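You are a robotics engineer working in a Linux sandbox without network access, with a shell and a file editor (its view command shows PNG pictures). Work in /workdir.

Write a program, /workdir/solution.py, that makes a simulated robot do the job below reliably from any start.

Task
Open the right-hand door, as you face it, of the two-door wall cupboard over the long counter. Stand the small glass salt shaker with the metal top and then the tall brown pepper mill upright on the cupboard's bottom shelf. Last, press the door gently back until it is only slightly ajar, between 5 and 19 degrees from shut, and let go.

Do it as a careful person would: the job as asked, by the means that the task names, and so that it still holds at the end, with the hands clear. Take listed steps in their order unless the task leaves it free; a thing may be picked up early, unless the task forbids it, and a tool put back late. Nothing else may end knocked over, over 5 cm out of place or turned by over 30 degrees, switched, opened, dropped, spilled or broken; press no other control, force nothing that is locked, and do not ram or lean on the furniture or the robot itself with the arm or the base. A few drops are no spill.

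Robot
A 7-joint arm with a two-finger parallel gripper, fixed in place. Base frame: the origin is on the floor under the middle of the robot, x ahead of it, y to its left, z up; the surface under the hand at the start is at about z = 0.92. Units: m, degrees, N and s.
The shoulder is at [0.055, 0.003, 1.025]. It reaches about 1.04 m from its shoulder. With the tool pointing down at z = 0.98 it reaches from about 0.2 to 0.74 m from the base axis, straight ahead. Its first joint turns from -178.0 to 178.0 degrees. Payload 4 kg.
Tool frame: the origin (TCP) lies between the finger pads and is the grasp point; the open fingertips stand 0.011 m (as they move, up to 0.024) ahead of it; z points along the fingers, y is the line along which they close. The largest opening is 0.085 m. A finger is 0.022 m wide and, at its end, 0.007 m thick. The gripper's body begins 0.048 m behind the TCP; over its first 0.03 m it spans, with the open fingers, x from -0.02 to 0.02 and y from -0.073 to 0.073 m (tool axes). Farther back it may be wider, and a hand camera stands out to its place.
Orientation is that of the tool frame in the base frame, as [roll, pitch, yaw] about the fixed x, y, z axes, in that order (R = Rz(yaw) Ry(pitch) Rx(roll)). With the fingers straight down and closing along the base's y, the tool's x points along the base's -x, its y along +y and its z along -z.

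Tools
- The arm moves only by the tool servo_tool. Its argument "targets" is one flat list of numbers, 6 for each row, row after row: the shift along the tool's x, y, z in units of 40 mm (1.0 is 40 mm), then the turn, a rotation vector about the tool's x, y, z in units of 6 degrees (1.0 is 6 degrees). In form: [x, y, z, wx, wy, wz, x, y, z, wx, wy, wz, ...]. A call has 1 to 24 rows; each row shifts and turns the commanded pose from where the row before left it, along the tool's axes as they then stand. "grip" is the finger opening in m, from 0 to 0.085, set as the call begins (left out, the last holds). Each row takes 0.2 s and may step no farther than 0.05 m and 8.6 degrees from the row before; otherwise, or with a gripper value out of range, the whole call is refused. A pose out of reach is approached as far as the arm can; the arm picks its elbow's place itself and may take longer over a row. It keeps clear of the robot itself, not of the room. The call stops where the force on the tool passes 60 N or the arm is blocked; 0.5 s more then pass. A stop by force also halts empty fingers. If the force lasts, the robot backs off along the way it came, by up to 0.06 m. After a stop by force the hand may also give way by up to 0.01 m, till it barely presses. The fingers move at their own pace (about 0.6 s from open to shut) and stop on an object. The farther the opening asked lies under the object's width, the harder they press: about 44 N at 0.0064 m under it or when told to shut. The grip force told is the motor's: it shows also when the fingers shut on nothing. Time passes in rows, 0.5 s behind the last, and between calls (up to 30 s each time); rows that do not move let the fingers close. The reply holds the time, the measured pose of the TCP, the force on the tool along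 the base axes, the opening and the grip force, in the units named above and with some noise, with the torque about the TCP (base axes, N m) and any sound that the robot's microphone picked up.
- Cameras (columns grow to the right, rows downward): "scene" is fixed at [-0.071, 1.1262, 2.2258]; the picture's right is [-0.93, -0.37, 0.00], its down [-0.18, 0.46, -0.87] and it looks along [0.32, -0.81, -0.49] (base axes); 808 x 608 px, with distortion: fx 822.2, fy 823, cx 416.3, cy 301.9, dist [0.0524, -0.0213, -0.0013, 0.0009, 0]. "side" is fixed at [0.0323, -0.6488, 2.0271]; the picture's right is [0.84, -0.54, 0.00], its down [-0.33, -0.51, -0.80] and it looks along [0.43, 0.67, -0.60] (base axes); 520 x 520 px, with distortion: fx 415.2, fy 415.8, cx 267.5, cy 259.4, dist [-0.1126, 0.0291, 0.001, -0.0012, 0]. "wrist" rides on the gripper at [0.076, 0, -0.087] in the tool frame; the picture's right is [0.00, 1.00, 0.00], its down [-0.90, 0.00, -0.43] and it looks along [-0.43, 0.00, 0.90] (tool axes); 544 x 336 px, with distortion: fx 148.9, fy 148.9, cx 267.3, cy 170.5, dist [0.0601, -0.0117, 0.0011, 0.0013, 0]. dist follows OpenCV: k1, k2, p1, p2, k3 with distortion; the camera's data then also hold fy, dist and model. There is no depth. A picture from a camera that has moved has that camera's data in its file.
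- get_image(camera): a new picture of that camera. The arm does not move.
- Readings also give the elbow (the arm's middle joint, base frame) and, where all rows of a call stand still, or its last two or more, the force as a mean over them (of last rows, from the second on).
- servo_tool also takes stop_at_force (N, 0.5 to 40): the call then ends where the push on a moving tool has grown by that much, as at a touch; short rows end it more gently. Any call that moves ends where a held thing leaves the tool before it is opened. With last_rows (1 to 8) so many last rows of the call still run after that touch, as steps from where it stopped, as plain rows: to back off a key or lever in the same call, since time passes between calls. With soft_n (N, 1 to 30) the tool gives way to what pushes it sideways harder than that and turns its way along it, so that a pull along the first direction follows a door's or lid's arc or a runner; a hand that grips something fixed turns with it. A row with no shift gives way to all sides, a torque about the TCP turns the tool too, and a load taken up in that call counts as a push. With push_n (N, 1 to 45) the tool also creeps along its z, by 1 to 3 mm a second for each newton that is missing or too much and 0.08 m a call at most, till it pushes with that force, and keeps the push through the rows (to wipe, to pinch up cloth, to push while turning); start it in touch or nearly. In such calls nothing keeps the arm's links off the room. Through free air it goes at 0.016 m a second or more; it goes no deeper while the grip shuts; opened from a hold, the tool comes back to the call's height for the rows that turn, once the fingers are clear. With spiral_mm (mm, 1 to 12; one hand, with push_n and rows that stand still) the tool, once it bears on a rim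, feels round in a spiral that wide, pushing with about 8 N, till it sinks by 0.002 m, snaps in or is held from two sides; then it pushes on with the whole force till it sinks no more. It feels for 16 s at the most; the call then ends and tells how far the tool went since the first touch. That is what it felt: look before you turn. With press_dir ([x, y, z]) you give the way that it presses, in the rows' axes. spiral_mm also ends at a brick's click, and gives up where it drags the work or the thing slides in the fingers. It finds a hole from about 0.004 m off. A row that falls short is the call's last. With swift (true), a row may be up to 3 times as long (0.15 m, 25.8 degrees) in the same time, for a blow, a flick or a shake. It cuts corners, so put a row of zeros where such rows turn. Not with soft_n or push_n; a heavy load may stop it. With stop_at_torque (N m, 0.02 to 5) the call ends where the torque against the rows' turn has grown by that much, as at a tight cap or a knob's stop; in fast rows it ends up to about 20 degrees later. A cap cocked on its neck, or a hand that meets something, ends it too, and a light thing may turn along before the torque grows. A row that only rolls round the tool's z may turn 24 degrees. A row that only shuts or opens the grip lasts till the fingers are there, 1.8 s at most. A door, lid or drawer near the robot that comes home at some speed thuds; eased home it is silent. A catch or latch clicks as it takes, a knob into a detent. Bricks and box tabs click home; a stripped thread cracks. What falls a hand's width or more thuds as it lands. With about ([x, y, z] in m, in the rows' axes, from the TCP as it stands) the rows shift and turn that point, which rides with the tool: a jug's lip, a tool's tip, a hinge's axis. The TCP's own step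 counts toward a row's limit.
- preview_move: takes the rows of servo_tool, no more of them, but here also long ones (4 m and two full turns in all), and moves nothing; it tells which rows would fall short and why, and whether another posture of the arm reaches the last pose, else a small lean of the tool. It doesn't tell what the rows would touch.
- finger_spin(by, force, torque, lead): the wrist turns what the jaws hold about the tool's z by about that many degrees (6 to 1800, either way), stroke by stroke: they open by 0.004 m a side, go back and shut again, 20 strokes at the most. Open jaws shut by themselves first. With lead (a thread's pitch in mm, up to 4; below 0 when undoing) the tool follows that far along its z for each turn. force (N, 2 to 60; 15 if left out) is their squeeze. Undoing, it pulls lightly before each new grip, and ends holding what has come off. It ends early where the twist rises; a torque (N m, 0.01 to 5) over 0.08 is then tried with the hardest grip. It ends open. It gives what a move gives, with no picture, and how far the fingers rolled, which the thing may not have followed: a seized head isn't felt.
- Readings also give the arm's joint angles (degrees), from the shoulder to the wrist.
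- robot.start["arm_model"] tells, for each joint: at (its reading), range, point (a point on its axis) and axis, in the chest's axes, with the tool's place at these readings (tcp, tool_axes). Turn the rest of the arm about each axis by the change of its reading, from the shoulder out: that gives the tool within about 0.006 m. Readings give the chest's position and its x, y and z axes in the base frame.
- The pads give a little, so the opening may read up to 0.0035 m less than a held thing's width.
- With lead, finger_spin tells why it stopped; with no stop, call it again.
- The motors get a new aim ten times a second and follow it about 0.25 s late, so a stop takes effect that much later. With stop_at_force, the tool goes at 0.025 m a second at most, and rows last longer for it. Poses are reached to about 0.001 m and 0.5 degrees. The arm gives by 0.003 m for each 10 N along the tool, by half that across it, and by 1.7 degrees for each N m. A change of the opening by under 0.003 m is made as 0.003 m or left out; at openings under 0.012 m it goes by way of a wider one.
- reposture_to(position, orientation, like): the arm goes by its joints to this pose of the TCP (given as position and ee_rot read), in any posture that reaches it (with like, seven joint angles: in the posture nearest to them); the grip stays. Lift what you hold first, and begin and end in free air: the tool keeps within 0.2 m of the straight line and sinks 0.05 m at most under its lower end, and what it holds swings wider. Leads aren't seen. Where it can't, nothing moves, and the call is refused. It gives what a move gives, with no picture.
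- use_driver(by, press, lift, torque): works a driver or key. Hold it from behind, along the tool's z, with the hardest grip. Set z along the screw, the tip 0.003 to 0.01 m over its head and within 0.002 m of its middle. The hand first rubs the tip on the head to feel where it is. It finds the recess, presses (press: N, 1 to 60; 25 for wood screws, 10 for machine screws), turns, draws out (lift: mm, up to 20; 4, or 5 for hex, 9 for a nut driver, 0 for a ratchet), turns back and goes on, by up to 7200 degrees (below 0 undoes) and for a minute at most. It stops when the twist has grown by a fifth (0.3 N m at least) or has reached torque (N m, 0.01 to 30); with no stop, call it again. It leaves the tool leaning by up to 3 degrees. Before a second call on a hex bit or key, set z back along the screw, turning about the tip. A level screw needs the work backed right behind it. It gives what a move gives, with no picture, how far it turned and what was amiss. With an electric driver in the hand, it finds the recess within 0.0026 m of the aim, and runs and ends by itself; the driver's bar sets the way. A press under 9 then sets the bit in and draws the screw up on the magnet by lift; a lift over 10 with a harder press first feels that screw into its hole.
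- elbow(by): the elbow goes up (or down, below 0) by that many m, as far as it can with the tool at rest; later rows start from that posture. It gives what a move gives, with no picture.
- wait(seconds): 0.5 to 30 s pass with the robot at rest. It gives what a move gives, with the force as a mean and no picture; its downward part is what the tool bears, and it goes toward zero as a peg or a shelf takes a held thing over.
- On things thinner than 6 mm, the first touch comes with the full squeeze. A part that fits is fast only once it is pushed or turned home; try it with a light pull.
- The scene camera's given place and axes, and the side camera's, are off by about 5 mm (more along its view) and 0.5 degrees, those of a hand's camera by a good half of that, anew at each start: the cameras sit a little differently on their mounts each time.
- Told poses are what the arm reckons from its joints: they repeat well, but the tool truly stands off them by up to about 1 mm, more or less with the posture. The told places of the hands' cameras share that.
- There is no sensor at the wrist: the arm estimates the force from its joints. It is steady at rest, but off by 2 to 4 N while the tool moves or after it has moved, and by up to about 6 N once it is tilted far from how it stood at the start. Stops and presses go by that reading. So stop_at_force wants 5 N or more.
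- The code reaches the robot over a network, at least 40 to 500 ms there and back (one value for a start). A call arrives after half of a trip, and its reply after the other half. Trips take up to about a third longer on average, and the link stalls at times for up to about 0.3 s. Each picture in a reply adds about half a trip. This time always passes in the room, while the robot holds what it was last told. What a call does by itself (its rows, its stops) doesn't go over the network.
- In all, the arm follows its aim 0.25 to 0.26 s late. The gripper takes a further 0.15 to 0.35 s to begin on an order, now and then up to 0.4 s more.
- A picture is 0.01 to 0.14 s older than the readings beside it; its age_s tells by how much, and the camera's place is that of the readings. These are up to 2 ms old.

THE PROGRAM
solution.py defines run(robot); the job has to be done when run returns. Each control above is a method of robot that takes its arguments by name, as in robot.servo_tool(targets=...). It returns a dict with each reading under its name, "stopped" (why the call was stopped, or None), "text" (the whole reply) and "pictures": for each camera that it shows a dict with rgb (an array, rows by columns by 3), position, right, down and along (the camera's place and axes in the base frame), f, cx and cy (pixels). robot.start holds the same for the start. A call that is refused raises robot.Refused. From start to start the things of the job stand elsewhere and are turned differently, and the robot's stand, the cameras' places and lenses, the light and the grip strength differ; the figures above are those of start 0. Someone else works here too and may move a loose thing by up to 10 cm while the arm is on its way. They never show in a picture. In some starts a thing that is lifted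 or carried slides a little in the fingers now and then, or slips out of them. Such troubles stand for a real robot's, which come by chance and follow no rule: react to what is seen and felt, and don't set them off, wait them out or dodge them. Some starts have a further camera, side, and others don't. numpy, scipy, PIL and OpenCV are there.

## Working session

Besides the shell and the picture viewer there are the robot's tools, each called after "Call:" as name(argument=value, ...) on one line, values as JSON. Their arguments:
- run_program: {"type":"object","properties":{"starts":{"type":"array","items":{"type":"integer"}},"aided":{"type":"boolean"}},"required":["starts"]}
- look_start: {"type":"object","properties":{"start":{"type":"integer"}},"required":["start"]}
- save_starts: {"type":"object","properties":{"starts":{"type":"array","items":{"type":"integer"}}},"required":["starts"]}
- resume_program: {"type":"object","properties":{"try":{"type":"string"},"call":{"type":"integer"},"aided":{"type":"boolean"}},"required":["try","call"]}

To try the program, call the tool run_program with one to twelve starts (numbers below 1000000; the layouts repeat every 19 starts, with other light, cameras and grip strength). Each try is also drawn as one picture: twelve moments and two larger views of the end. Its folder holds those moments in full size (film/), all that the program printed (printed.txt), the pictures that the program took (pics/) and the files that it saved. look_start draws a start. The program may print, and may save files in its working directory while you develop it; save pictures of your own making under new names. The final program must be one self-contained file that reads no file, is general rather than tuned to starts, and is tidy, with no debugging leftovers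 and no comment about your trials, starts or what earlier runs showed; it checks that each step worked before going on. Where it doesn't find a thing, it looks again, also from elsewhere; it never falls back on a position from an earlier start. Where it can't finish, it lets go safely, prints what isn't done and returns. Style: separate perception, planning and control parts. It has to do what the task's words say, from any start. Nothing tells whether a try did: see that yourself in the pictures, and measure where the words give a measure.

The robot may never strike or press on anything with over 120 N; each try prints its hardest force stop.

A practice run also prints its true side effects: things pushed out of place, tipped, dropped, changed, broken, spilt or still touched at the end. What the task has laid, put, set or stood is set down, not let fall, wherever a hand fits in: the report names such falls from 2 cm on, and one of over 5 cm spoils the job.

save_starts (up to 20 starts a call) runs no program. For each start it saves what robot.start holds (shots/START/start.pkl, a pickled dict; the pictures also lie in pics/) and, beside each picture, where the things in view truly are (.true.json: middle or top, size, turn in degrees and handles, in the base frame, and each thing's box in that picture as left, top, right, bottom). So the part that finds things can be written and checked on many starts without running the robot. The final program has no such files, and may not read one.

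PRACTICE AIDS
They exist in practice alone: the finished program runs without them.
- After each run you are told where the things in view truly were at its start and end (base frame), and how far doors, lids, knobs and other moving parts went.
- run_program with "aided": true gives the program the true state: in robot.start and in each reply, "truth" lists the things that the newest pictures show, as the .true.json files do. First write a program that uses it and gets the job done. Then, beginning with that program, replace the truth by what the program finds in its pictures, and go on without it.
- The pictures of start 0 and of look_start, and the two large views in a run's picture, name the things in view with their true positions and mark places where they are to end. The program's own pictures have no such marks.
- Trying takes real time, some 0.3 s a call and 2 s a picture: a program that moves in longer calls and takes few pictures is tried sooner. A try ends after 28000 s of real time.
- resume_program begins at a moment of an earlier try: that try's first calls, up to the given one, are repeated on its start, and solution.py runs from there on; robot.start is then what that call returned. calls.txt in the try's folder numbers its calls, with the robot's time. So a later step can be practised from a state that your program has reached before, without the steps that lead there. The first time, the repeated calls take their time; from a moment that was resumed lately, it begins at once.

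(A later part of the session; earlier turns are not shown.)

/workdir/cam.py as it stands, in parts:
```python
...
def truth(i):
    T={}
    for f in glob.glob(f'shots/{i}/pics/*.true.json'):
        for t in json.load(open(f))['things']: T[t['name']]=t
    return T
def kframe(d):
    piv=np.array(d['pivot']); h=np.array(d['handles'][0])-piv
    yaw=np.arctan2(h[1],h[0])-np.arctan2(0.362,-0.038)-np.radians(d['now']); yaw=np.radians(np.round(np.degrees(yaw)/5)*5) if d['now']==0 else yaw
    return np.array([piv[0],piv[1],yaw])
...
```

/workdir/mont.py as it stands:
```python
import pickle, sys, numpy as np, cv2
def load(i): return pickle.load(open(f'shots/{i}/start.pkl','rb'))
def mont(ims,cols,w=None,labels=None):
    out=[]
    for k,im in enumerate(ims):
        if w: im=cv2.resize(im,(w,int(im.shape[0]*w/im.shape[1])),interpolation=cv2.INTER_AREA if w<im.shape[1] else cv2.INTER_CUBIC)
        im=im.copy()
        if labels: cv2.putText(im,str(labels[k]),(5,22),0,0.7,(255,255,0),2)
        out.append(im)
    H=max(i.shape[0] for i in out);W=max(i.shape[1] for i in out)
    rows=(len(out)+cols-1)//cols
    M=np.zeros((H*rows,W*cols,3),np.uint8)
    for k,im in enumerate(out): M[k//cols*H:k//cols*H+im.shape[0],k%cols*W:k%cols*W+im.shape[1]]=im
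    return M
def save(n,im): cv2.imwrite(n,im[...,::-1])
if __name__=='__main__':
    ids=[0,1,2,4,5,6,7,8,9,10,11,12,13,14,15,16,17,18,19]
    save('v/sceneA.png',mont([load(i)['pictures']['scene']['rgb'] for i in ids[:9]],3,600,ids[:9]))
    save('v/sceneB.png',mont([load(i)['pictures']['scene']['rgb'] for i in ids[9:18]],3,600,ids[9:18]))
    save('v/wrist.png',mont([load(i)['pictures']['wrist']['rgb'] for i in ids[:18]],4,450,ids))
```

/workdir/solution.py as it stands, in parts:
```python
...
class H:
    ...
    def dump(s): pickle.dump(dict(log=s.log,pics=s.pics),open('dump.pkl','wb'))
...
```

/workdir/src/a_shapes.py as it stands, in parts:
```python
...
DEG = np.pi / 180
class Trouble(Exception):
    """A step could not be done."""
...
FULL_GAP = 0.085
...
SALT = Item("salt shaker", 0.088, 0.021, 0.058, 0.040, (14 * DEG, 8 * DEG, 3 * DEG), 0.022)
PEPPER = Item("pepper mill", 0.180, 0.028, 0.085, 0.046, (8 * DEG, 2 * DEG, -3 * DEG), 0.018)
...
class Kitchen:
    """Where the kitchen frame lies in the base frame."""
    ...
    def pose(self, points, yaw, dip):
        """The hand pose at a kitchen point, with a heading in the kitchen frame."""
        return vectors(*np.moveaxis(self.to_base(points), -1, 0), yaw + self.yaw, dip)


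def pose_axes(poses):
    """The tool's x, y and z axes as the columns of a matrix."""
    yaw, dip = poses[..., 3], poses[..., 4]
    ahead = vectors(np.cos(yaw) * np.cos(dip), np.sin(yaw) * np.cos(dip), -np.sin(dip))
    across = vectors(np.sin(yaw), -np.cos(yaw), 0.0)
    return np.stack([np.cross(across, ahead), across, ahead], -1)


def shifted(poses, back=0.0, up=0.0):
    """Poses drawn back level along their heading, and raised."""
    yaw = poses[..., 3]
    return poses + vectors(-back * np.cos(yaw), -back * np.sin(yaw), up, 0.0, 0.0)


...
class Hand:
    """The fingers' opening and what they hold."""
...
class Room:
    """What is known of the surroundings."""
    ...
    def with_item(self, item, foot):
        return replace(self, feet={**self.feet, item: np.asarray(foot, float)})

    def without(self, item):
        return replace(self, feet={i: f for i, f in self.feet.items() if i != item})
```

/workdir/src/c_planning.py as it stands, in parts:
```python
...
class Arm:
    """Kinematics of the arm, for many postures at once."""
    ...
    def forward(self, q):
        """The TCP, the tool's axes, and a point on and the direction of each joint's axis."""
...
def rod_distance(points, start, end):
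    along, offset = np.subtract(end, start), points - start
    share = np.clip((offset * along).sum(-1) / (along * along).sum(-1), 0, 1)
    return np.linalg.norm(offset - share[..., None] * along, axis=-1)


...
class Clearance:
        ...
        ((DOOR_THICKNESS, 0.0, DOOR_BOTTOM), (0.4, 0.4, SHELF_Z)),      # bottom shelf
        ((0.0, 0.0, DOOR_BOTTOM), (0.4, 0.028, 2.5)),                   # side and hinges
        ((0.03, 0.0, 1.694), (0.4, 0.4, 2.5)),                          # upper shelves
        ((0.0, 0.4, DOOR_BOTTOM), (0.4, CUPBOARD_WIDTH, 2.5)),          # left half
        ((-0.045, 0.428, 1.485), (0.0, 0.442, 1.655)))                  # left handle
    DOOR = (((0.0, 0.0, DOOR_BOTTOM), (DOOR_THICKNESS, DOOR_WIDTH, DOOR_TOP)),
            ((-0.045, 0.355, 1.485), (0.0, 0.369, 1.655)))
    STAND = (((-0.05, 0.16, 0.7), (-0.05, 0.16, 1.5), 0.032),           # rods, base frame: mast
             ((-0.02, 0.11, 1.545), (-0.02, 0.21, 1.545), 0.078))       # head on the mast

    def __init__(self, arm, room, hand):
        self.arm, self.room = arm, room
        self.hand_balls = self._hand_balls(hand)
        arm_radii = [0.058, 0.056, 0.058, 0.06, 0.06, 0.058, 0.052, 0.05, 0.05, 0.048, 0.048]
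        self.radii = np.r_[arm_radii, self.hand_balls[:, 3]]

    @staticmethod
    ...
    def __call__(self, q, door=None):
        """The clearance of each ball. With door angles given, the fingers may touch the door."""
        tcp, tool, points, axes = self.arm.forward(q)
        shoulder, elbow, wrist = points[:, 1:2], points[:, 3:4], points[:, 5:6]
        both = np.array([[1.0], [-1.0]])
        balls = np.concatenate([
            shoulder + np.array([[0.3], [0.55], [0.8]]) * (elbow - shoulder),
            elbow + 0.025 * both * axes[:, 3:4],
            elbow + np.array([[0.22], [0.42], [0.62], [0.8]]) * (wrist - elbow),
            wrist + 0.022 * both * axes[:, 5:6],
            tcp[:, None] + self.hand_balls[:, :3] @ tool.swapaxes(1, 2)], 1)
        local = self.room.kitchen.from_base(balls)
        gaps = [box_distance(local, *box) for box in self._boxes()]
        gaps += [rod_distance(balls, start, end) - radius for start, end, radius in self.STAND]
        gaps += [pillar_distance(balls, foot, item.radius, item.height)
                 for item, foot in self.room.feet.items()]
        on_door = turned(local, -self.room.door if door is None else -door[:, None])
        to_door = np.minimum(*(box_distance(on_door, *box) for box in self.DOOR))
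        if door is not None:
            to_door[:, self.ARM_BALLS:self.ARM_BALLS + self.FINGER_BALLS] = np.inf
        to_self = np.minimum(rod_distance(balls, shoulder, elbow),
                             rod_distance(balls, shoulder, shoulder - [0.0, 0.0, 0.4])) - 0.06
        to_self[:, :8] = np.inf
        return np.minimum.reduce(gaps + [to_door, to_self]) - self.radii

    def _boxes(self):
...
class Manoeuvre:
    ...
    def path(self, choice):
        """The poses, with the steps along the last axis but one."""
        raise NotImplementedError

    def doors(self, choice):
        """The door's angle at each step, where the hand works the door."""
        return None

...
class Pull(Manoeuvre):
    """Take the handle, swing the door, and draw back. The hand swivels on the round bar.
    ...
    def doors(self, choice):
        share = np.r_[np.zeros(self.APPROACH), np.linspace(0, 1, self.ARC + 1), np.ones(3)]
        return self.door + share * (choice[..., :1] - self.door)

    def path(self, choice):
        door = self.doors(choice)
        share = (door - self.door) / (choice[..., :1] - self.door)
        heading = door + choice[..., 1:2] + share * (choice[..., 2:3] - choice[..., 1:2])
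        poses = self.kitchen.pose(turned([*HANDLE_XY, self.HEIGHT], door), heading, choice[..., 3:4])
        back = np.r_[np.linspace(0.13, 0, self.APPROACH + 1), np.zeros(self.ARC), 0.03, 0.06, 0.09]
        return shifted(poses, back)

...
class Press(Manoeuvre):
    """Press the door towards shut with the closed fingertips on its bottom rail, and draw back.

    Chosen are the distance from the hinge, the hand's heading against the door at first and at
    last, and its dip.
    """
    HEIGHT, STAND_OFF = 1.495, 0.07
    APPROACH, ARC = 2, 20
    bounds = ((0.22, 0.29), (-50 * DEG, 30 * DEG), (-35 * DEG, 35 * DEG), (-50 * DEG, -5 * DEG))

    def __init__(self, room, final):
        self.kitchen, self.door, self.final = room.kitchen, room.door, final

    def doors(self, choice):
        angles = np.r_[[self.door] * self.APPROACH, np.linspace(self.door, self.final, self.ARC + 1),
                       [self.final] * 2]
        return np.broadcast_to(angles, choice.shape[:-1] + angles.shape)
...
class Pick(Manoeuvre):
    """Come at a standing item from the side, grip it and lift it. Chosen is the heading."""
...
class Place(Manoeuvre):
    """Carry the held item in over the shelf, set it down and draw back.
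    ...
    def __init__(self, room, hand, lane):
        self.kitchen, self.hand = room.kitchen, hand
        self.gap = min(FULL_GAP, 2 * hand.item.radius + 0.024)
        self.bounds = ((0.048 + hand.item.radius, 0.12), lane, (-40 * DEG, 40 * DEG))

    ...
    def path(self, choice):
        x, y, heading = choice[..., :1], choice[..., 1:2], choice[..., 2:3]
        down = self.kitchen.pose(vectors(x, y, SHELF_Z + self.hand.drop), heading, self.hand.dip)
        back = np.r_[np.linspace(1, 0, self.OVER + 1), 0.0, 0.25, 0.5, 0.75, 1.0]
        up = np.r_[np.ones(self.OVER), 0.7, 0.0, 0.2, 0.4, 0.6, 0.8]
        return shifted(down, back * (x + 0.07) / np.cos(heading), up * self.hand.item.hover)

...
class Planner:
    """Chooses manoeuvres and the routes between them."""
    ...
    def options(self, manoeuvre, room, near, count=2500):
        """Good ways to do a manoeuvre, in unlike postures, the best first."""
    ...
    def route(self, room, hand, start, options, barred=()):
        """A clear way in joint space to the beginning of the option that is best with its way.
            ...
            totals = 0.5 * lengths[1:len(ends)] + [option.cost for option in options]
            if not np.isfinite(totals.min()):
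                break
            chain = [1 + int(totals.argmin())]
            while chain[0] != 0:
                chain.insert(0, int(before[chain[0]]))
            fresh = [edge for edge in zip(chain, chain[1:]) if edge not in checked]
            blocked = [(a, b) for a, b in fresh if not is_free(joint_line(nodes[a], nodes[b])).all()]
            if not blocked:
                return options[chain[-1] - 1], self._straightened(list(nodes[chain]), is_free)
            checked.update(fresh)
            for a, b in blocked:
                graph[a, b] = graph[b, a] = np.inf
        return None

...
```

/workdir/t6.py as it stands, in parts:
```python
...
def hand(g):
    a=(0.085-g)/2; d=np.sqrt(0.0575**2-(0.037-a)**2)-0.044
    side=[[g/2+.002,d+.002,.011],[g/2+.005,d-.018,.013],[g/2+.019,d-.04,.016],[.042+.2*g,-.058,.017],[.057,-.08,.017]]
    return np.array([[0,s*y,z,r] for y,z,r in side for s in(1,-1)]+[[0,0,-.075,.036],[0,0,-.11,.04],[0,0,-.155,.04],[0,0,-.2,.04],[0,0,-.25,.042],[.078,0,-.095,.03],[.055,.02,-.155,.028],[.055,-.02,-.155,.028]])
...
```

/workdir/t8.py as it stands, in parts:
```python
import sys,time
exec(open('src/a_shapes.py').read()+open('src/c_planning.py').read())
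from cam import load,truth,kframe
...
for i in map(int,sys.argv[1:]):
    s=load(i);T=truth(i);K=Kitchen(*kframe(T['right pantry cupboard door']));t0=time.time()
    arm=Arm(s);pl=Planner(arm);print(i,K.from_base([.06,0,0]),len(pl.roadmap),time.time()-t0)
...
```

```bash
cd /workdir; cat > t9.py <<'E'
import sys,time
exec(open('src/a_shapes.py').read()+open('src/c_planning.py').read().replace("            if not blocked:","            if _%100==0: print(_,chain,blocked,totals.min())\n            if not blocked:"))
from cam import load,truth,kframe
np.set_printoptions(precision=3,suppress=True,linewidth=200)
for i in [14]:
    s=load(i);T=truth(i);K=Kitchen(*kframe(T['right pantry cupboard door']))
    arm=Arm(s);room=Room(K,0.,{it:np.array(T[it.name]['centre'][:2]+[.92]) for it in(SALT,PEPPER)}); q=arm.rest
    pl=Planner(arm);m=Pull(room,(70*DEG,100*DEG));op=pl.options(m,room,q)
    for o in op: print(o.cost,np.degrees(o.first))
    t=time.time();print(pl.route(room,Hand(),q,op),time.time()-t)
E
python3 t9.py
```

```text
1.0985769561822982 [ -95.986   30.991 -149.774  113.328  -40.353  -45.073   66.843]
1.2618651999317783 [-104.347   25.104 -157.903  110.819  129.869   48.878 -109.312]
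1.2772157755150828 [  39.408  -24.861    2.076  109.842  127.614   30.152 -120.566]
1.33335222515825 [ 39.619 -26.398  11.963 113.715 -16.206 -25.611  24.01 ]
1.5670649762200688 [ 97.112 -40.444  27.351 112.56  127.773  49.208 -92.134]
1.6971540689132243 [100.078 -33.291  32.17  118.031 -37.413 -63.807  73.468]
1.9101169583902493 [ 26.059 -24.984  -6.492 103.99  -77.171 -22.253  79.604]
2.0950386245011776 [ 49.908 -27.418  11.584  91.77   48.612  28.361 -38.024]
2.879264641020004 [-155.463   26.59  -169.422   97.885  -30.622   11.058   34.04 ]
5.823577670783992 [  83.76   -29.86    16.947   90.662 -100.459  -53.298  123.652]
0 [0, 2] [(0, 2)] 2.3710990001910197
100 [0, 51, 72, 190, 1] [(72, 190)] 3.1591000683079775
200 [0, 69, 134, 125, 521, 609, 2] [(125, 521)] 3.4338611663025063
300 [0, 1662, 587, 47, 2] [(1662, 587)] 3.698811385008139
400 [0, 1204, 479, 1419, 2] [(1204, 479)] 4.059141604187222
500 [0, 737, 775, 1563, 1822, 1604, 723, 1] [(1563, 1822)] 5.528105804690688
None 1.5978331565856934
```

```bash
cd /workdir; python3 - <<'E'
s=open('src/c_planning.py').read()
s=s.replace("((-0.02, 0.11, 1.545), (-0.02, 0.21, 1.545), 0.078))       #","((-0.025, 0.125, 1.55), (-0.025, 0.195, 1.55), 0.072))    #")
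s=s.replace("""        gaps += [rod_distance(balls, start, end) - radius for start, end, radius in self.STAND]
""","")
s=s.replace("""        return np.minimum.reduce(gaps + [to_door, to_self]) - self.radii
""","""        for start, end, radius in self.STAND:
            to_self = np.minimum(to_self, rod_distance(balls, start, end) - radius)
        # The arm also watches out for the robot itself, so half the margin will do there.
        return np.minimum(np.minimum.reduce(gaps + [to_door]) - self.radii, 2 * (to_self - self.radii))
""")
s=s.replace("bounds = ((0.22, 0.29), (-50 * DEG, 30 * DEG), (-35 * DEG, 35 * DEG), (-50 * DEG, -5 * DEG))","bounds = ((0.22, 0.29), (-60 * DEG, 30 * DEG), (-35 * DEG, 35 * DEG), (-60 * DEG, -5 * DEG))")
open('src/c_planning.py','w').write(s)
E
export OMP_NUM_THREADS=1; (python3 t8.py 5 9 13  > /tmp/o1 2>&1 & python3 t8.py 12 18 14 > /tmp/o2 2>&1; wait); cat /tmp/o1 /tmp/o2
```

```text
5 [-0.558 -0.002  0.   ] 3061 1.0748188495635986
   pull cost 1.5 (best 1.1) [ 93.9   20.    -2.41 -27.24] q [ -39.   16. -115.  101.  138.   64. -110.] way 2 170 t 1.5 0.3
   pick 14 cost 2.0 (best 2.0) [-32.51] q [-20. -74. -87. 116.   2.  76. -91.] way 6 357 t 0.5 2.2
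   place cost 3.0 (best 3.0) [ 0.07  0.28 19.89] q [ 56.  -2.  23.  55.  17.  52. -13.] way 7 255 t 0.7 3.8
   pick 8 cost 0.5 (best 0.5) [97.05] q [ 75. -79.  91. 104.  -2.  98.  95.] way 4 185 t 0.6 1.2
   place cost 2.8 (best 2.7) [ 0.08  0.14 -3.17] q [ 80.  -3.  34.  58.  58.  62. -44.] way 4 158 t 0.7 1.2
   press cost 0.5 (best 0.5) [  0.28   1.15   0.44 -21.41] q [103. -74.  47.  68. -21.  80.  45.] way 5 145 t 1.6 0.8
9 [-0.608  0.548  0.   ] 3064 1.1003079414367676
   pull cost 5.0 (best 4.9) [ 81.76  19.51 -66.57 -33.57] q [ 70. -49.  69.  94. -91.  29. 129.] way 1 102 t 2.1 0.2
   pick 14 cost 0.3 (best 0.3) [25.27] q [ 46. -74. 109.  64.  -7.  97. 101.] way 1 42 t 0.7 0.2
   place FAIL 0
   pick 8 cost 0.3 (best 0.3) [23.86] q [ 46. -73. 117.  66. -17.  97. 107.] way 1 45 t 0.7 0.2
   place cost 2.6 (best 2.5) [ 0.08  0.29 -7.33] q [ 81. -23.  75.  57.  24.  44.   3.] way 2 101 t 0.9 0.3
   pick 8 cost 0.4 (best 0.4) [-1.02] q [ 53. -72. 112.  68. -22.  63. 100.] way 3 95 t 0.8 0.3
   place FAIL 0
   pick 2 cost 0.4 (best 0.4) [-0.77] q [ 53. -76. 111.  68. -26.  63. 104.] way 4 99 t 0.7 0.4
   place cost 6.3 (best 6.3) [  0.08   0.18 -21.49] q [  14.   30.  119.   58.   76.  -70. -136.] way 4 306 t 0.8 1.2
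   press cost 2.4 (best 2.4) [  0.29 -50.32  -0.42 -60.  ] q [ 93. -74.  98.  24. 107. -83. -99.] way 4 108 t 1.2 0.5
13 [-0.625  0.406  0.   ] 3059 1.0947251319885254
   pull cost 2.3 (best 2.3) [ 88.5   12.42 -59.87 -32.18] q [-113.   12. -133.  108.   46.  -53.  -44.] way 3 152 t 1.8 0.3
   pick 14 cost 0.3 (best 0.3) [93.17] q [-52.  65. -47.  61. 152. -96. -68.] way 2 50 t 0.6 0.3
   place cost 3.9 (best 3.4) [ 0.07  0.3  -3.44] q [-118.   -4. -134.   50.  149.  -55. -158.] way 2 93 t 0.8 1.1
   pick 8 cost 0.5 (best 0.5) [68.93] q [-101.   58.  -61.  101.  154.  -83.  -60.] way 2 97 t 0.6 0.3
   place cost 6.2 (best 6.2) [  0.08   0.19 -12.99] q [  60.   38.  144.   54. -124.   92.   29.] way 6 290 t 0.7 1.5
   press cost 1.7 (best 1.6) [  0.28 -28.25  12.7  -56.97] q [ 145.  -68.  124.   29. -100.  100.   65.] way 3 113 t 1.1 0.3
12 [-0.658 -0.102  0.   ] 3063 1.0768227577209473
   pull cost 0.8 (best 0.8) [100.    12.59 -39.23 -17.35] q [  67.   15.    8.   70.  107.   47. -100.] way 1 132 t 1.7 0.2
   pick 14 cost 0.8 (best 0.7) [99.49] q [140. -66.  97. 125. 151. -19. -72.] way 4 87 t 0.5 0.4
   place FAIL 0
   pick 8 cost 1.5 (best 0.8) [101.01] q [141. -74.  98. 124. 152. -20. -68.] way 4 91 t 0.5 0.5
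   place FAIL 0
   pick 3 cost 1.0 (best 1.0) [18.92] q [  95.   43.  -21.  123.  -89. -101.   16.] way 4 232 t 0.5 0.6
   place cost 4.0 (best 4.0) [ 0.07  0.19 16.85] q [ 48.   6.  24.  59.  15.  29. -16.] way 3 116 t 0.7 0.2
   pick 8 cost 0.5 (best 0.5) [-24.14] q [  82.   37.    2.  109.   73.   90. -147.] way 2 131 t 0.6 0.3
   place FAIL 0
   pick 2 cost 0.5 (best 0.5) [-28.63] q [  90.   44.   15.  104.   69.   90. -145.] way 2 129 t 0.6 0.3
   place FAIL 0
   pick -3 cost 1.0 (best 0.9) [-28.86] q [  89.   47.   13.  104.   71.   94. -149.] way 3 132 t 0.6 0.3
   place FAIL 0
   press cost 0.8 (best 0.8) [  0.27 -12.6   -6.68 -19.64] q [128. -80.  22.  63.  25.  73.  28.] way 4 93 t 1.6 0.4
18 [-0.675  0.356  0.   ] 3063 1.057785987854004
   pull cost 2.1 (best 2.0) [ 88.29   9.8  -60.14 -20.25] q [ -72.   22. -127.   99.   14.  -16.    4.] way 4 182 t 1.7 0.3
   pick 14 cost 0.3 (best 0.3) [86.47] q [ -64.   94. -114.   59.   29.   99.   73.] way 1 44 t 0.7 0.2
   place FAIL 0
   pick 8 cost 1.1 (best 1.1) [80.68] q [ -70.   99. -114.   69.   27.   90.   71.] way 1 44 t 0.7 0.2
   place cost 2.9 (best 2.9) [0.07 0.31 2.46] q [ -13.   31. -113.   54.   72.   56.  -24.] way 4 107 t 0.9 0.5
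   pick 8 cost 0.4 (best 0.4) [99.47] q [-59.  84. -91.  63.   3.  96.  87.] way 5 118 t 0.6 0.5
   place FAIL 0
   pick 2 cost 0.5 (best 0.5) [100.49] q [-58.  86. -87.  61.  -3.  98.  91.] way 3 129 t 0.6 0.6
   place cost 3.5 (best 3.5) [  0.08   0.19 -13.35] q [  15.   49. -153.   57.  147.   89.  -23.] way 4 179 t 0.8 0.8
   press cost 1.1 (best 1.1) [  0.28 -32.81   5.41 -46.77] q [ -25.   82. -150.   28.    6.   79.   54.] way 7 148 t 1.3 0.8
14 [-0.558  0.198  0.   ] 3059 1.0854384899139404
   pull cost 1.6 (best 1.1) [ 88.    16.94 -25.71 -23.06] q [-106.   30. -154.  111.  134.   35. -112.] way 2 160 t 1.8 0.3
   pick 14 cost 1.4 (best 1.2) [-91.51] q [ -99.  -40. -154.  105. -158. -104.   29.] way 5 312 t 0.6 1.3
   place cost 2.0 (best 1.8) [0.11 0.3  3.96] q [ -64.   18. -125.   58. -113.  -69.  144.] way 5 149 t 0.9 1.2
   pick 8 cost 0.5 (best 0.5) [-107.63] q [-107.  -51. -122.  107. -155.  -90.   54.] way 4 134 t 0.6 1.4
   place cost 2.8 (best 2.6) [  0.08   0.18 -15.  ] q [ -52.   19. -122.   59.  -87.  -82.  131.] way 4 116 t 0.8 1.1
   press cost 1.0 (best 0.7) [  0.24 -10.02   1.45 -28.2 ] q [ -81.   72. -120.   41.  153.  -93. -131.] way 5 301 t 1.6 3.2
```

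```bash
cd /workdir; python3 - <<'E'
s=open('src/c_planning.py').read()
s=s.replace("up = np.r_[np.ones(self.OVER), 0.7, 0.0, 0.2, 0.4, 0.6, 0.8]","up = np.array([1.0, 1.0, 1.0, 1.0, 0.75, 0.5, 0.0, 0.1, 0.3, 0.6, 0.9])")
s=s.replace("self.gap = min(FULL_GAP, 2 * hand.item.radius + 0.024)","self.gap = hand.item.grip_width + 0.02")
open('src/c_planning.py','w').write(s)
E
cat > src/d_control.py <<'E'

# ======================================================================================
# Control
# ======================================================================================

class Driver:
    """Moves the arm and keeps its latest readings."""

    def __init__(self, robot, arm):
        self.robot, self.arm = robot, arm
        self.reading = robot.start
        self.aim = self.measured()

    def measured(self):
        """The TCP and the tool's axes as they read now."""
        turn = Rotation.from_euler("xyz", self.reading["ee_rot"], degrees=True)
        return np.array(self.reading["position"]), turn.as_matrix()

    @property
    def posture(self):
        return np.radians(self.reading["joint angles"])

    @property
    def gap(self):
        return self.reading["finger_gap"]

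    @property
    def force(self):
        return np.array(self.reading["force"])

    def picture(self, camera):
        return self.robot.get_image(camera=camera)["pictures"][camera]

    def grip(self, gap):
        self.reading = self.robot.servo_tool(targets=[0.0] * 18, grip=float(gap))

    def rest(self):
        self.reading = self.robot.wait(seconds=0.5)

    def follow(self, poses, stride=0.015, **options):
        """Run the tool straight from pose to pose. Tells whether it got to the last one."""
        aims = self._aims(np.atleast_2d(poses), stride)
        for k in range(0, len(aims), 24):
            rows = []
            for tcp, tool in aims[k:k + 24]:
                turn = Rotation.from_matrix(self.aim[1].T @ tool).as_rotvec()
                rows += [*((tcp - self.aim[0]) @ self.aim[1] / 0.04), *(turn / (6 * DEG))]
                self.aim = tcp, tool
            self.reading = self.robot.servo_tool(targets=[float(v) for v in rows], **options)
            if self.reading["stopped"] or np.linalg.norm(self.measured()[0] - self.aim[0]) > 0.012:
                self.aim = self.measured()
                return False
        return True

    def _aims(self, poses, stride):
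        aims = [self.aim]
        for end, tool in zip(poses[:, :3], pose_axes(poses)):
            begin, before = aims[-1]
            turn = Rotation.from_matrix(before.T @ tool).as_rotvec()
            count = int(max(np.linalg.norm(end - begin) / stride, np.linalg.norm(turn) / (4 * DEG))) + 1
            aims += [(begin + share * (end - begin), before @ Rotation.from_rotvec(share * turn).as_matrix())
                     for share in np.arange(1, count + 1) / count]
        return aims[1:]

    def hop(self, posture):
        """Go by the joints to a posture near by. Tells whether the arm got there."""
        tcp, tool, _, _ = self.arm.forward(posture)
        with warnings.catch_warnings():
            warnings.simplefilter("ignore")     # a level hand is at the gimbal lock of these angles
            orientation = Rotation.from_matrix(tool).as_euler("xyz", degrees=True)
        try:
            self.reading = self.robot.reposture_to(position=tcp.tolist(), orientation=orientation.tolist(),
                                                   like=np.degrees(posture).tolist())
        except self.robot.Refused:
            return False
        self.aim = self.measured()
        return not self.reading["stopped"] and np.abs(self.posture - posture).max() < 20 * DEG

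    def hops(self, way):
        """The way in pieces so short that the tool neither strays nor sinks much in one."""
        pieces, ahead = [way[0]], list(way[1:])
        while ahead:
            tcp = self.arm.forward(np.linspace(pieces[-1], ahead[0], 12))[0]
            strays = np.linalg.norm(tcp - np.linspace(tcp[0], tcp[-1], 12), axis=1).max() > 0.08
            sinks = tcp[:, 2].min() < min(tcp[0, 2], tcp[-1, 2]) - 0.02
            if strays or sinks or np.abs(ahead[0] - pieces[-1]).max() > 70 * DEG:
                ahead.insert(0, (pieces[-1] + ahead[0]) / 2)
            else:
                pieces.append(ahead.pop(0))
        return pieces[1:]

E
cat > aid_job.py <<'E'
import pickle,time
np.set_printoptions(precision=4,suppress=True,linewidth=200)
class Spy:
    def __init__(s,r): s.r=r; s.start=r.start; s.Refused=r.Refused; s.log=[]; s.pics=[]; s.truth={}; s.tr(r.start); s.last=r.start; s.tag=''
    def tr(s,o):
        for x in o.get('truth') or []: s.truth[x['name']]=x
    def __getattr__(s,n):
        def f(**kw):
            try: o=getattr(s.r,n)(**kw)
            except s.Refused as e: print('  REFUSED',n,e); raise
            s.tr(o); oo={k:v for k,v in o.items() if k!='pictures'}; s.log.append((n,kw,oo))
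            if n=='get_image':
                p=dict(o['pictures'][kw['camera']]); p['rgb']=cv2.imencode('.png',p['rgb'])[1]
                s.pics.append(dict(cam=kw['camera'],pic=p,tag=s.tag,truth=dict(s.truth),seen=[x['name'] for x in o.get('truth') or []],reading={k:v for k,v in s.last.items() if k not in('pictures','truth')},call=len(s.log)))
            else:
                s.last=o; extra=[k+':'+str(o[k]) for k in o if k not in s.start and k not in('joints allow a turn about the tool\'s z of','truth')]
                print('  %d %s t%.0f'%(len(s.log),n[:5],o['t']),o['position'],'F',o['force'],'g',o['finger_gap'],o['finger_force'],np.round(o['joint angles']).astype(int),('dq %.0f'%np.abs(np.array(o['joint angles'])-kw['like']).max()) if 'like' in kw else '',o['stopped'] or '',*extra)
            return o
        return f
def run(robot):
    spy=Spy(robot)
    try: job(spy)
    finally: pickle.dump(dict(log=spy.log,pics=spy.pics),open('dump.pkl','wb'))
def job(spy):
    arm=Arm(spy.start); pl=Planner(arm); dr=Driver(spy,arm)
    d=spy.truth['right pantry cupboard door']; piv=np.array(d['pivot']); h=np.array(d['handles'][0])-piv
    K=Kitchen(piv[0],piv[1],np.radians(round(np.degrees(np.arctan2(h[1],h[0])-np.arctan2(0.362,-0.038)))))
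    foot=lambda it: np.array(spy.truth[it.name]['centre'][:2]+[spy.truth[it.name]['foot_top_z'][0]])
    room=Room(K,0.,{it:foot(it) for it in(SALT,PEPPER)})
    def look(tag,*cams):
        spy.tag=tag
        for c in cams or['wrist']: dr.picture(c)
        print(tag,'door',spy.truth['right pantry cupboard door']['now'],[(spy.truth[i.name]['centre'],spy.truth[i.name]['tilt']) for i in(SALT,PEPPER)])
    def go(m,room,hand,opts=None):
        opts=opts or pl.options(m,room,dr.posture); barred=[]
        for _ in range(4):
            o,way=pl.route(room,hand,dr.posture,opts,barred); print('go',type(m).__name__,o.cost,o.choice,len(way))
            for q in dr.hops(way):
                if not dr.hop(q):
                    barred.append(q)
                    if hand.item and dr.gap<0.02: look('lost','wrist','scene'); raise Trouble('lost')
                    break
            else: return o
        raise Trouble('go')
    m=Pull(room,(70*DEG,100*DEG)); o=go(m,room,Hand()); P=m.path(o.choice); look('handle_far')
    dr.follow(P[:3],grip=m.GAP); look('handle_near'); dr.follow(P[3:5]); dr.grip(0)
    for k in range(5,25,5): dr.follow(P[k:k+5])
    dr.grip(m.RELEASE_GAP); dr.follow(P[25:]); look('opened','wrist','scene'); room=replace(room,door=o.choice[0]); print('pred',np.degrees(o.last))
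    for it in (SALT,PEPPER):
        lane=(0.215,0.32) if it is SALT else (0.09,0.32)
        for tries in range(3):
            room=room.with_item(it,foot(it)); best=[]
            for dip in it.dips:
                m=Pick(it,room.feet[it],dip); po=pl.options(Place(room,m.hand,lane),room.without(it),dr.posture)
                if po:
                    op=pl.options(m,room,dr.posture)
                    if op: best.append((op[0].cost+po[0].cost,m,op))
            print([(b[0],b[1].dip) for b in best]); _,m,op=min(best,key=lambda b:b[0])
            dr.grip(FULL_GAP); o=go(m,room,Hand(),op); look('pick_far '+it.name,'wrist','scene')
            if np.linalg.norm(foot(it)-m.foot)>0.005: print('MOVED'); continue
            P=m.path(o.choice); dr.follow(P[:m.NEAR+1]); look('pick_near '+it.name)
            if np.linalg.norm(foot(it)-m.foot)>0.005: print('MOVED2'); dr.follow(P[:m.NEAR][::-1]); continue
            break
        dr.follow(P[m.NEAR+1:m.GRIP+1],0.01); look('pick_at '+it.name); dr.grip(0); look('gripped '+it.name)
        dr.follow(P[m.GRIP+1:]); look('lifted '+it.name); print('pred',np.degrees(o.last))
        room=room.without(it); m2=Place(room,m.hand,lane); o=go(m2,room,m.hand); look('carried '+it.name,'wrist','scene'); P=m2.path(o.choice)
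        dr.follow(P[:m2.OVER+1],0.01); look('over '+it.name); dr.rest()
        dr.follow(shifted(P[m2.DOWN],up=-0.008),0.001,stop_at_force=6); dr.rest(); look('down '+it.name)
        dr.grip(m2.gap); dr.follow(P[m2.DOWN+1:],0.01); look('placed '+it.name,'wrist','scene'); room=room.with_item(it,m2.foot(o.choice)); print('want',room.feet[it],'pred',np.degrees(o.last))
    dr.grip(0); m=Press(room,12*DEG); o=go(m,room,Hand(0.)); P=m.path(o.choice); look('press_far')
    for k in range(0,23,6): dr.follow(P[k:min(k+6,23)],0.008); look('pressing %.1f'%np.degrees(m.doors(o.choice)[min(k+6,23)-1]))
    dr.follow(P[23:]); spy.wait(seconds=5); look('end','wrist','scene')
E
cat src/a_shapes.py src/c_planning.py src/d_control.py aid_job.py > solution.py
```

```text
(no output)
```

Call:
run_program(starts=[0], aided=true)

```text
start 0: the program ran to its end; ended at 167 s after 94 calls; force stops 0; side effects: none; picture: runs/006_start0/film.png
truly, at the start (base frame, m): right pantry cupboard door middle [0.727, -0.099, 1.818], turned to 0.0 degrees (shut 0.0, open 108.0); salt shaker middle [0.493, -0.118, 0.964], turned -49.0 degrees; pepper mill middle [0.324, -0.163, 1.01], turned -75.0 degrees; kitchen scale tare button middle [0.591, -0.013, 0.939], slid to -0.0 (shut 0.0, open 0.002); kitchen scale middle [0.675, 0.045, 0.929], turned -88.0 degrees; stoneware mixing bowl middle [0.69, -0.2, 0.977], turned -90.0 degrees
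truly, at the end (base frame, m): right pantry cupboard door middle [0.685, -0.102, 1.818], turned to 12.0 degrees (shut 0.0, open 108.0); salt shaker middle [0.798, 0.022, 1.522], turned -104.0 degrees; pepper mill middle [0.819, -0.096, 1.568], turned -113.0 degrees; can of tomatoes middle [0.83, -0.07, 1.767], turned -84.0 degrees
truly, parts that move: right pantry cupboard door turns from 0 (shut) to 108 (open) degrees: 0 at the start, 0 to 93.4 on the way, 12 at the end; kitchen scale tare button slides from 0 (shut) to 2 (open) mm: -0 at the start, -0 to -0 on the way, -0 at the end; dial turns from 0 (shut) to 355 (open) degrees: 0 at the start, 0 to 0 on the way, 0 at the end; left pantry cupboard door turns from 0 (shut) to 108 (open) degrees: 0 at the start, 0 to 0 on the way, 0 at the end
vo t126 [0.8185, -0.0967, 1.563] F [-3.6, 2.0, -2.8] g 0.066 0.1 [   5   27   42   40  113  -34 -140]   mean force:[-3.55, 1.91, -2.8]
  72 servo t131 [0.6487, -0.0986, 1.5792] F [-1.5, 1.2, -3.6] g 0.066 0.1 [  19    0   40   68  129  -28 -134]  
placed pepper mill door 93.4 [([0.798, 0.022, 1.522], 0), ([0.819, -0.096, 1.568], 0)]
want [ 0.8187 -0.0962  1.478 ] pred [  19.9089   -0.4221   40.1138   68.3785  130.2651  -27.8078 -134.6145]
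  75 servo t133 [0.6486, -0.0988, 1.5794] F [-1.6, 1.0, -3.6] g 0.0 34.9 [  19    0   40   68  129  -29 -134]   mean force:[-1.54, 1.07, -3.58]
go Press 1.0093213461903106 [ 0.2887 -0.1461  0.0922 -0.9917] 4
  76 repos t137 [0.3545, -0.0966, 1.7725] F [-4.4, 1.0, -2.6] g 0.0 35.1 [  49  -27   58   54  118  -55 -130] dq 2 
  REFUSED reposture_to it found no way there; nothing moved
go Press 1.0093213461903106 [ 0.2887 -0.1461  0.0922 -0.9917] 4
  REFUSED reposture_to it found no way there; nothing moved
go Press 1.0093213461903106 [ 0.2887 -0.1461  0.0922 -0.9917] 4
  77 repos t139 [0.2845, -0.2128, 1.8287] F [-4.2, 0.4, -3.1] g 0.0 35.6 [  55  -32   69   47  107  -54 -136] dq 2 
  78 repos t141 [0.3254, -0.4154, 1.638] F [-4.2, -0.1, -0.8] g 0.0 35.7 [  90  -60   88   37  103  -82 -130] dq 0 
  79 repos t143 [0.436, -0.4076, 1.4782] F [-3.5, -2.3, 1.1] g 0.0 35.5 [ 106  -73   95   34  103  -98 -126] dq 1 
press_far door 93.4 [([0.798, 0.022, 1.522], 0), ([0.819, -0.096, 1.568], 0)]
  81 servo t148 [0.4292, -0.2768, 1.4783] F [-3.2, -1.3, -1.5] g 0.0 35.3 [ 91 -66  93  78  99 -86 -88]  
pressing 81.2 door 80.9 [([0.798, 0.022, 1.522], 0), ([0.819, -0.096, 1.568], 0)]
  83 servo t152 [0.4641, -0.1594, 1.4776] F [-2.8, -0.5, -1.8] g 0.0 34.9 [ 88 -59  89 104  83 -73 -46]  
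pressing 56.8 door 56.7 [([0.798, 0.022, 1.522], 0), ([0.819, -0.096, 1.568], 0)]
  85 servo t156 [0.5454, -0.068, 1.4775] F [-4.1, -0.5, -1.6] g 0.0 35.6 [102 -50  92 112  56 -72  -6]  
pressing 32.4 door 32.3 [([0.798, 0.022, 1.522], 0), ([0.819, -0.096, 1.568], 0)]
  87 servo t160 [0.6364, -0.0234, 1.4772] F [-5.3, -0.3, -1.6] g 0.0 35.7 [122 -48 101 105  40 -76  19]  
pressing 12.0 door 12.0 [([0.798, 0.022, 1.522], 0), ([0.819, -0.096, 1.568], 0)]
  89 servo t162 [0.5536, -0.0398, 1.478] F [-3.4, 0.6, -1.0] g 0.0 35.1 [108 -43  93 119  38 -80  18]  
  90 wait t167 [0.554, -0.04, 1.4779] F [-3.6, 0.6, -1.1] g 0.0 34.9 [108 -44  93 118  38 -81  18]   mean force:[-3.48, 0.53, -1.07]
end door 12.0 [([0.798, 0.022, 1.522], 0), ([0.819, -0.096, 1.568], 0)]
```

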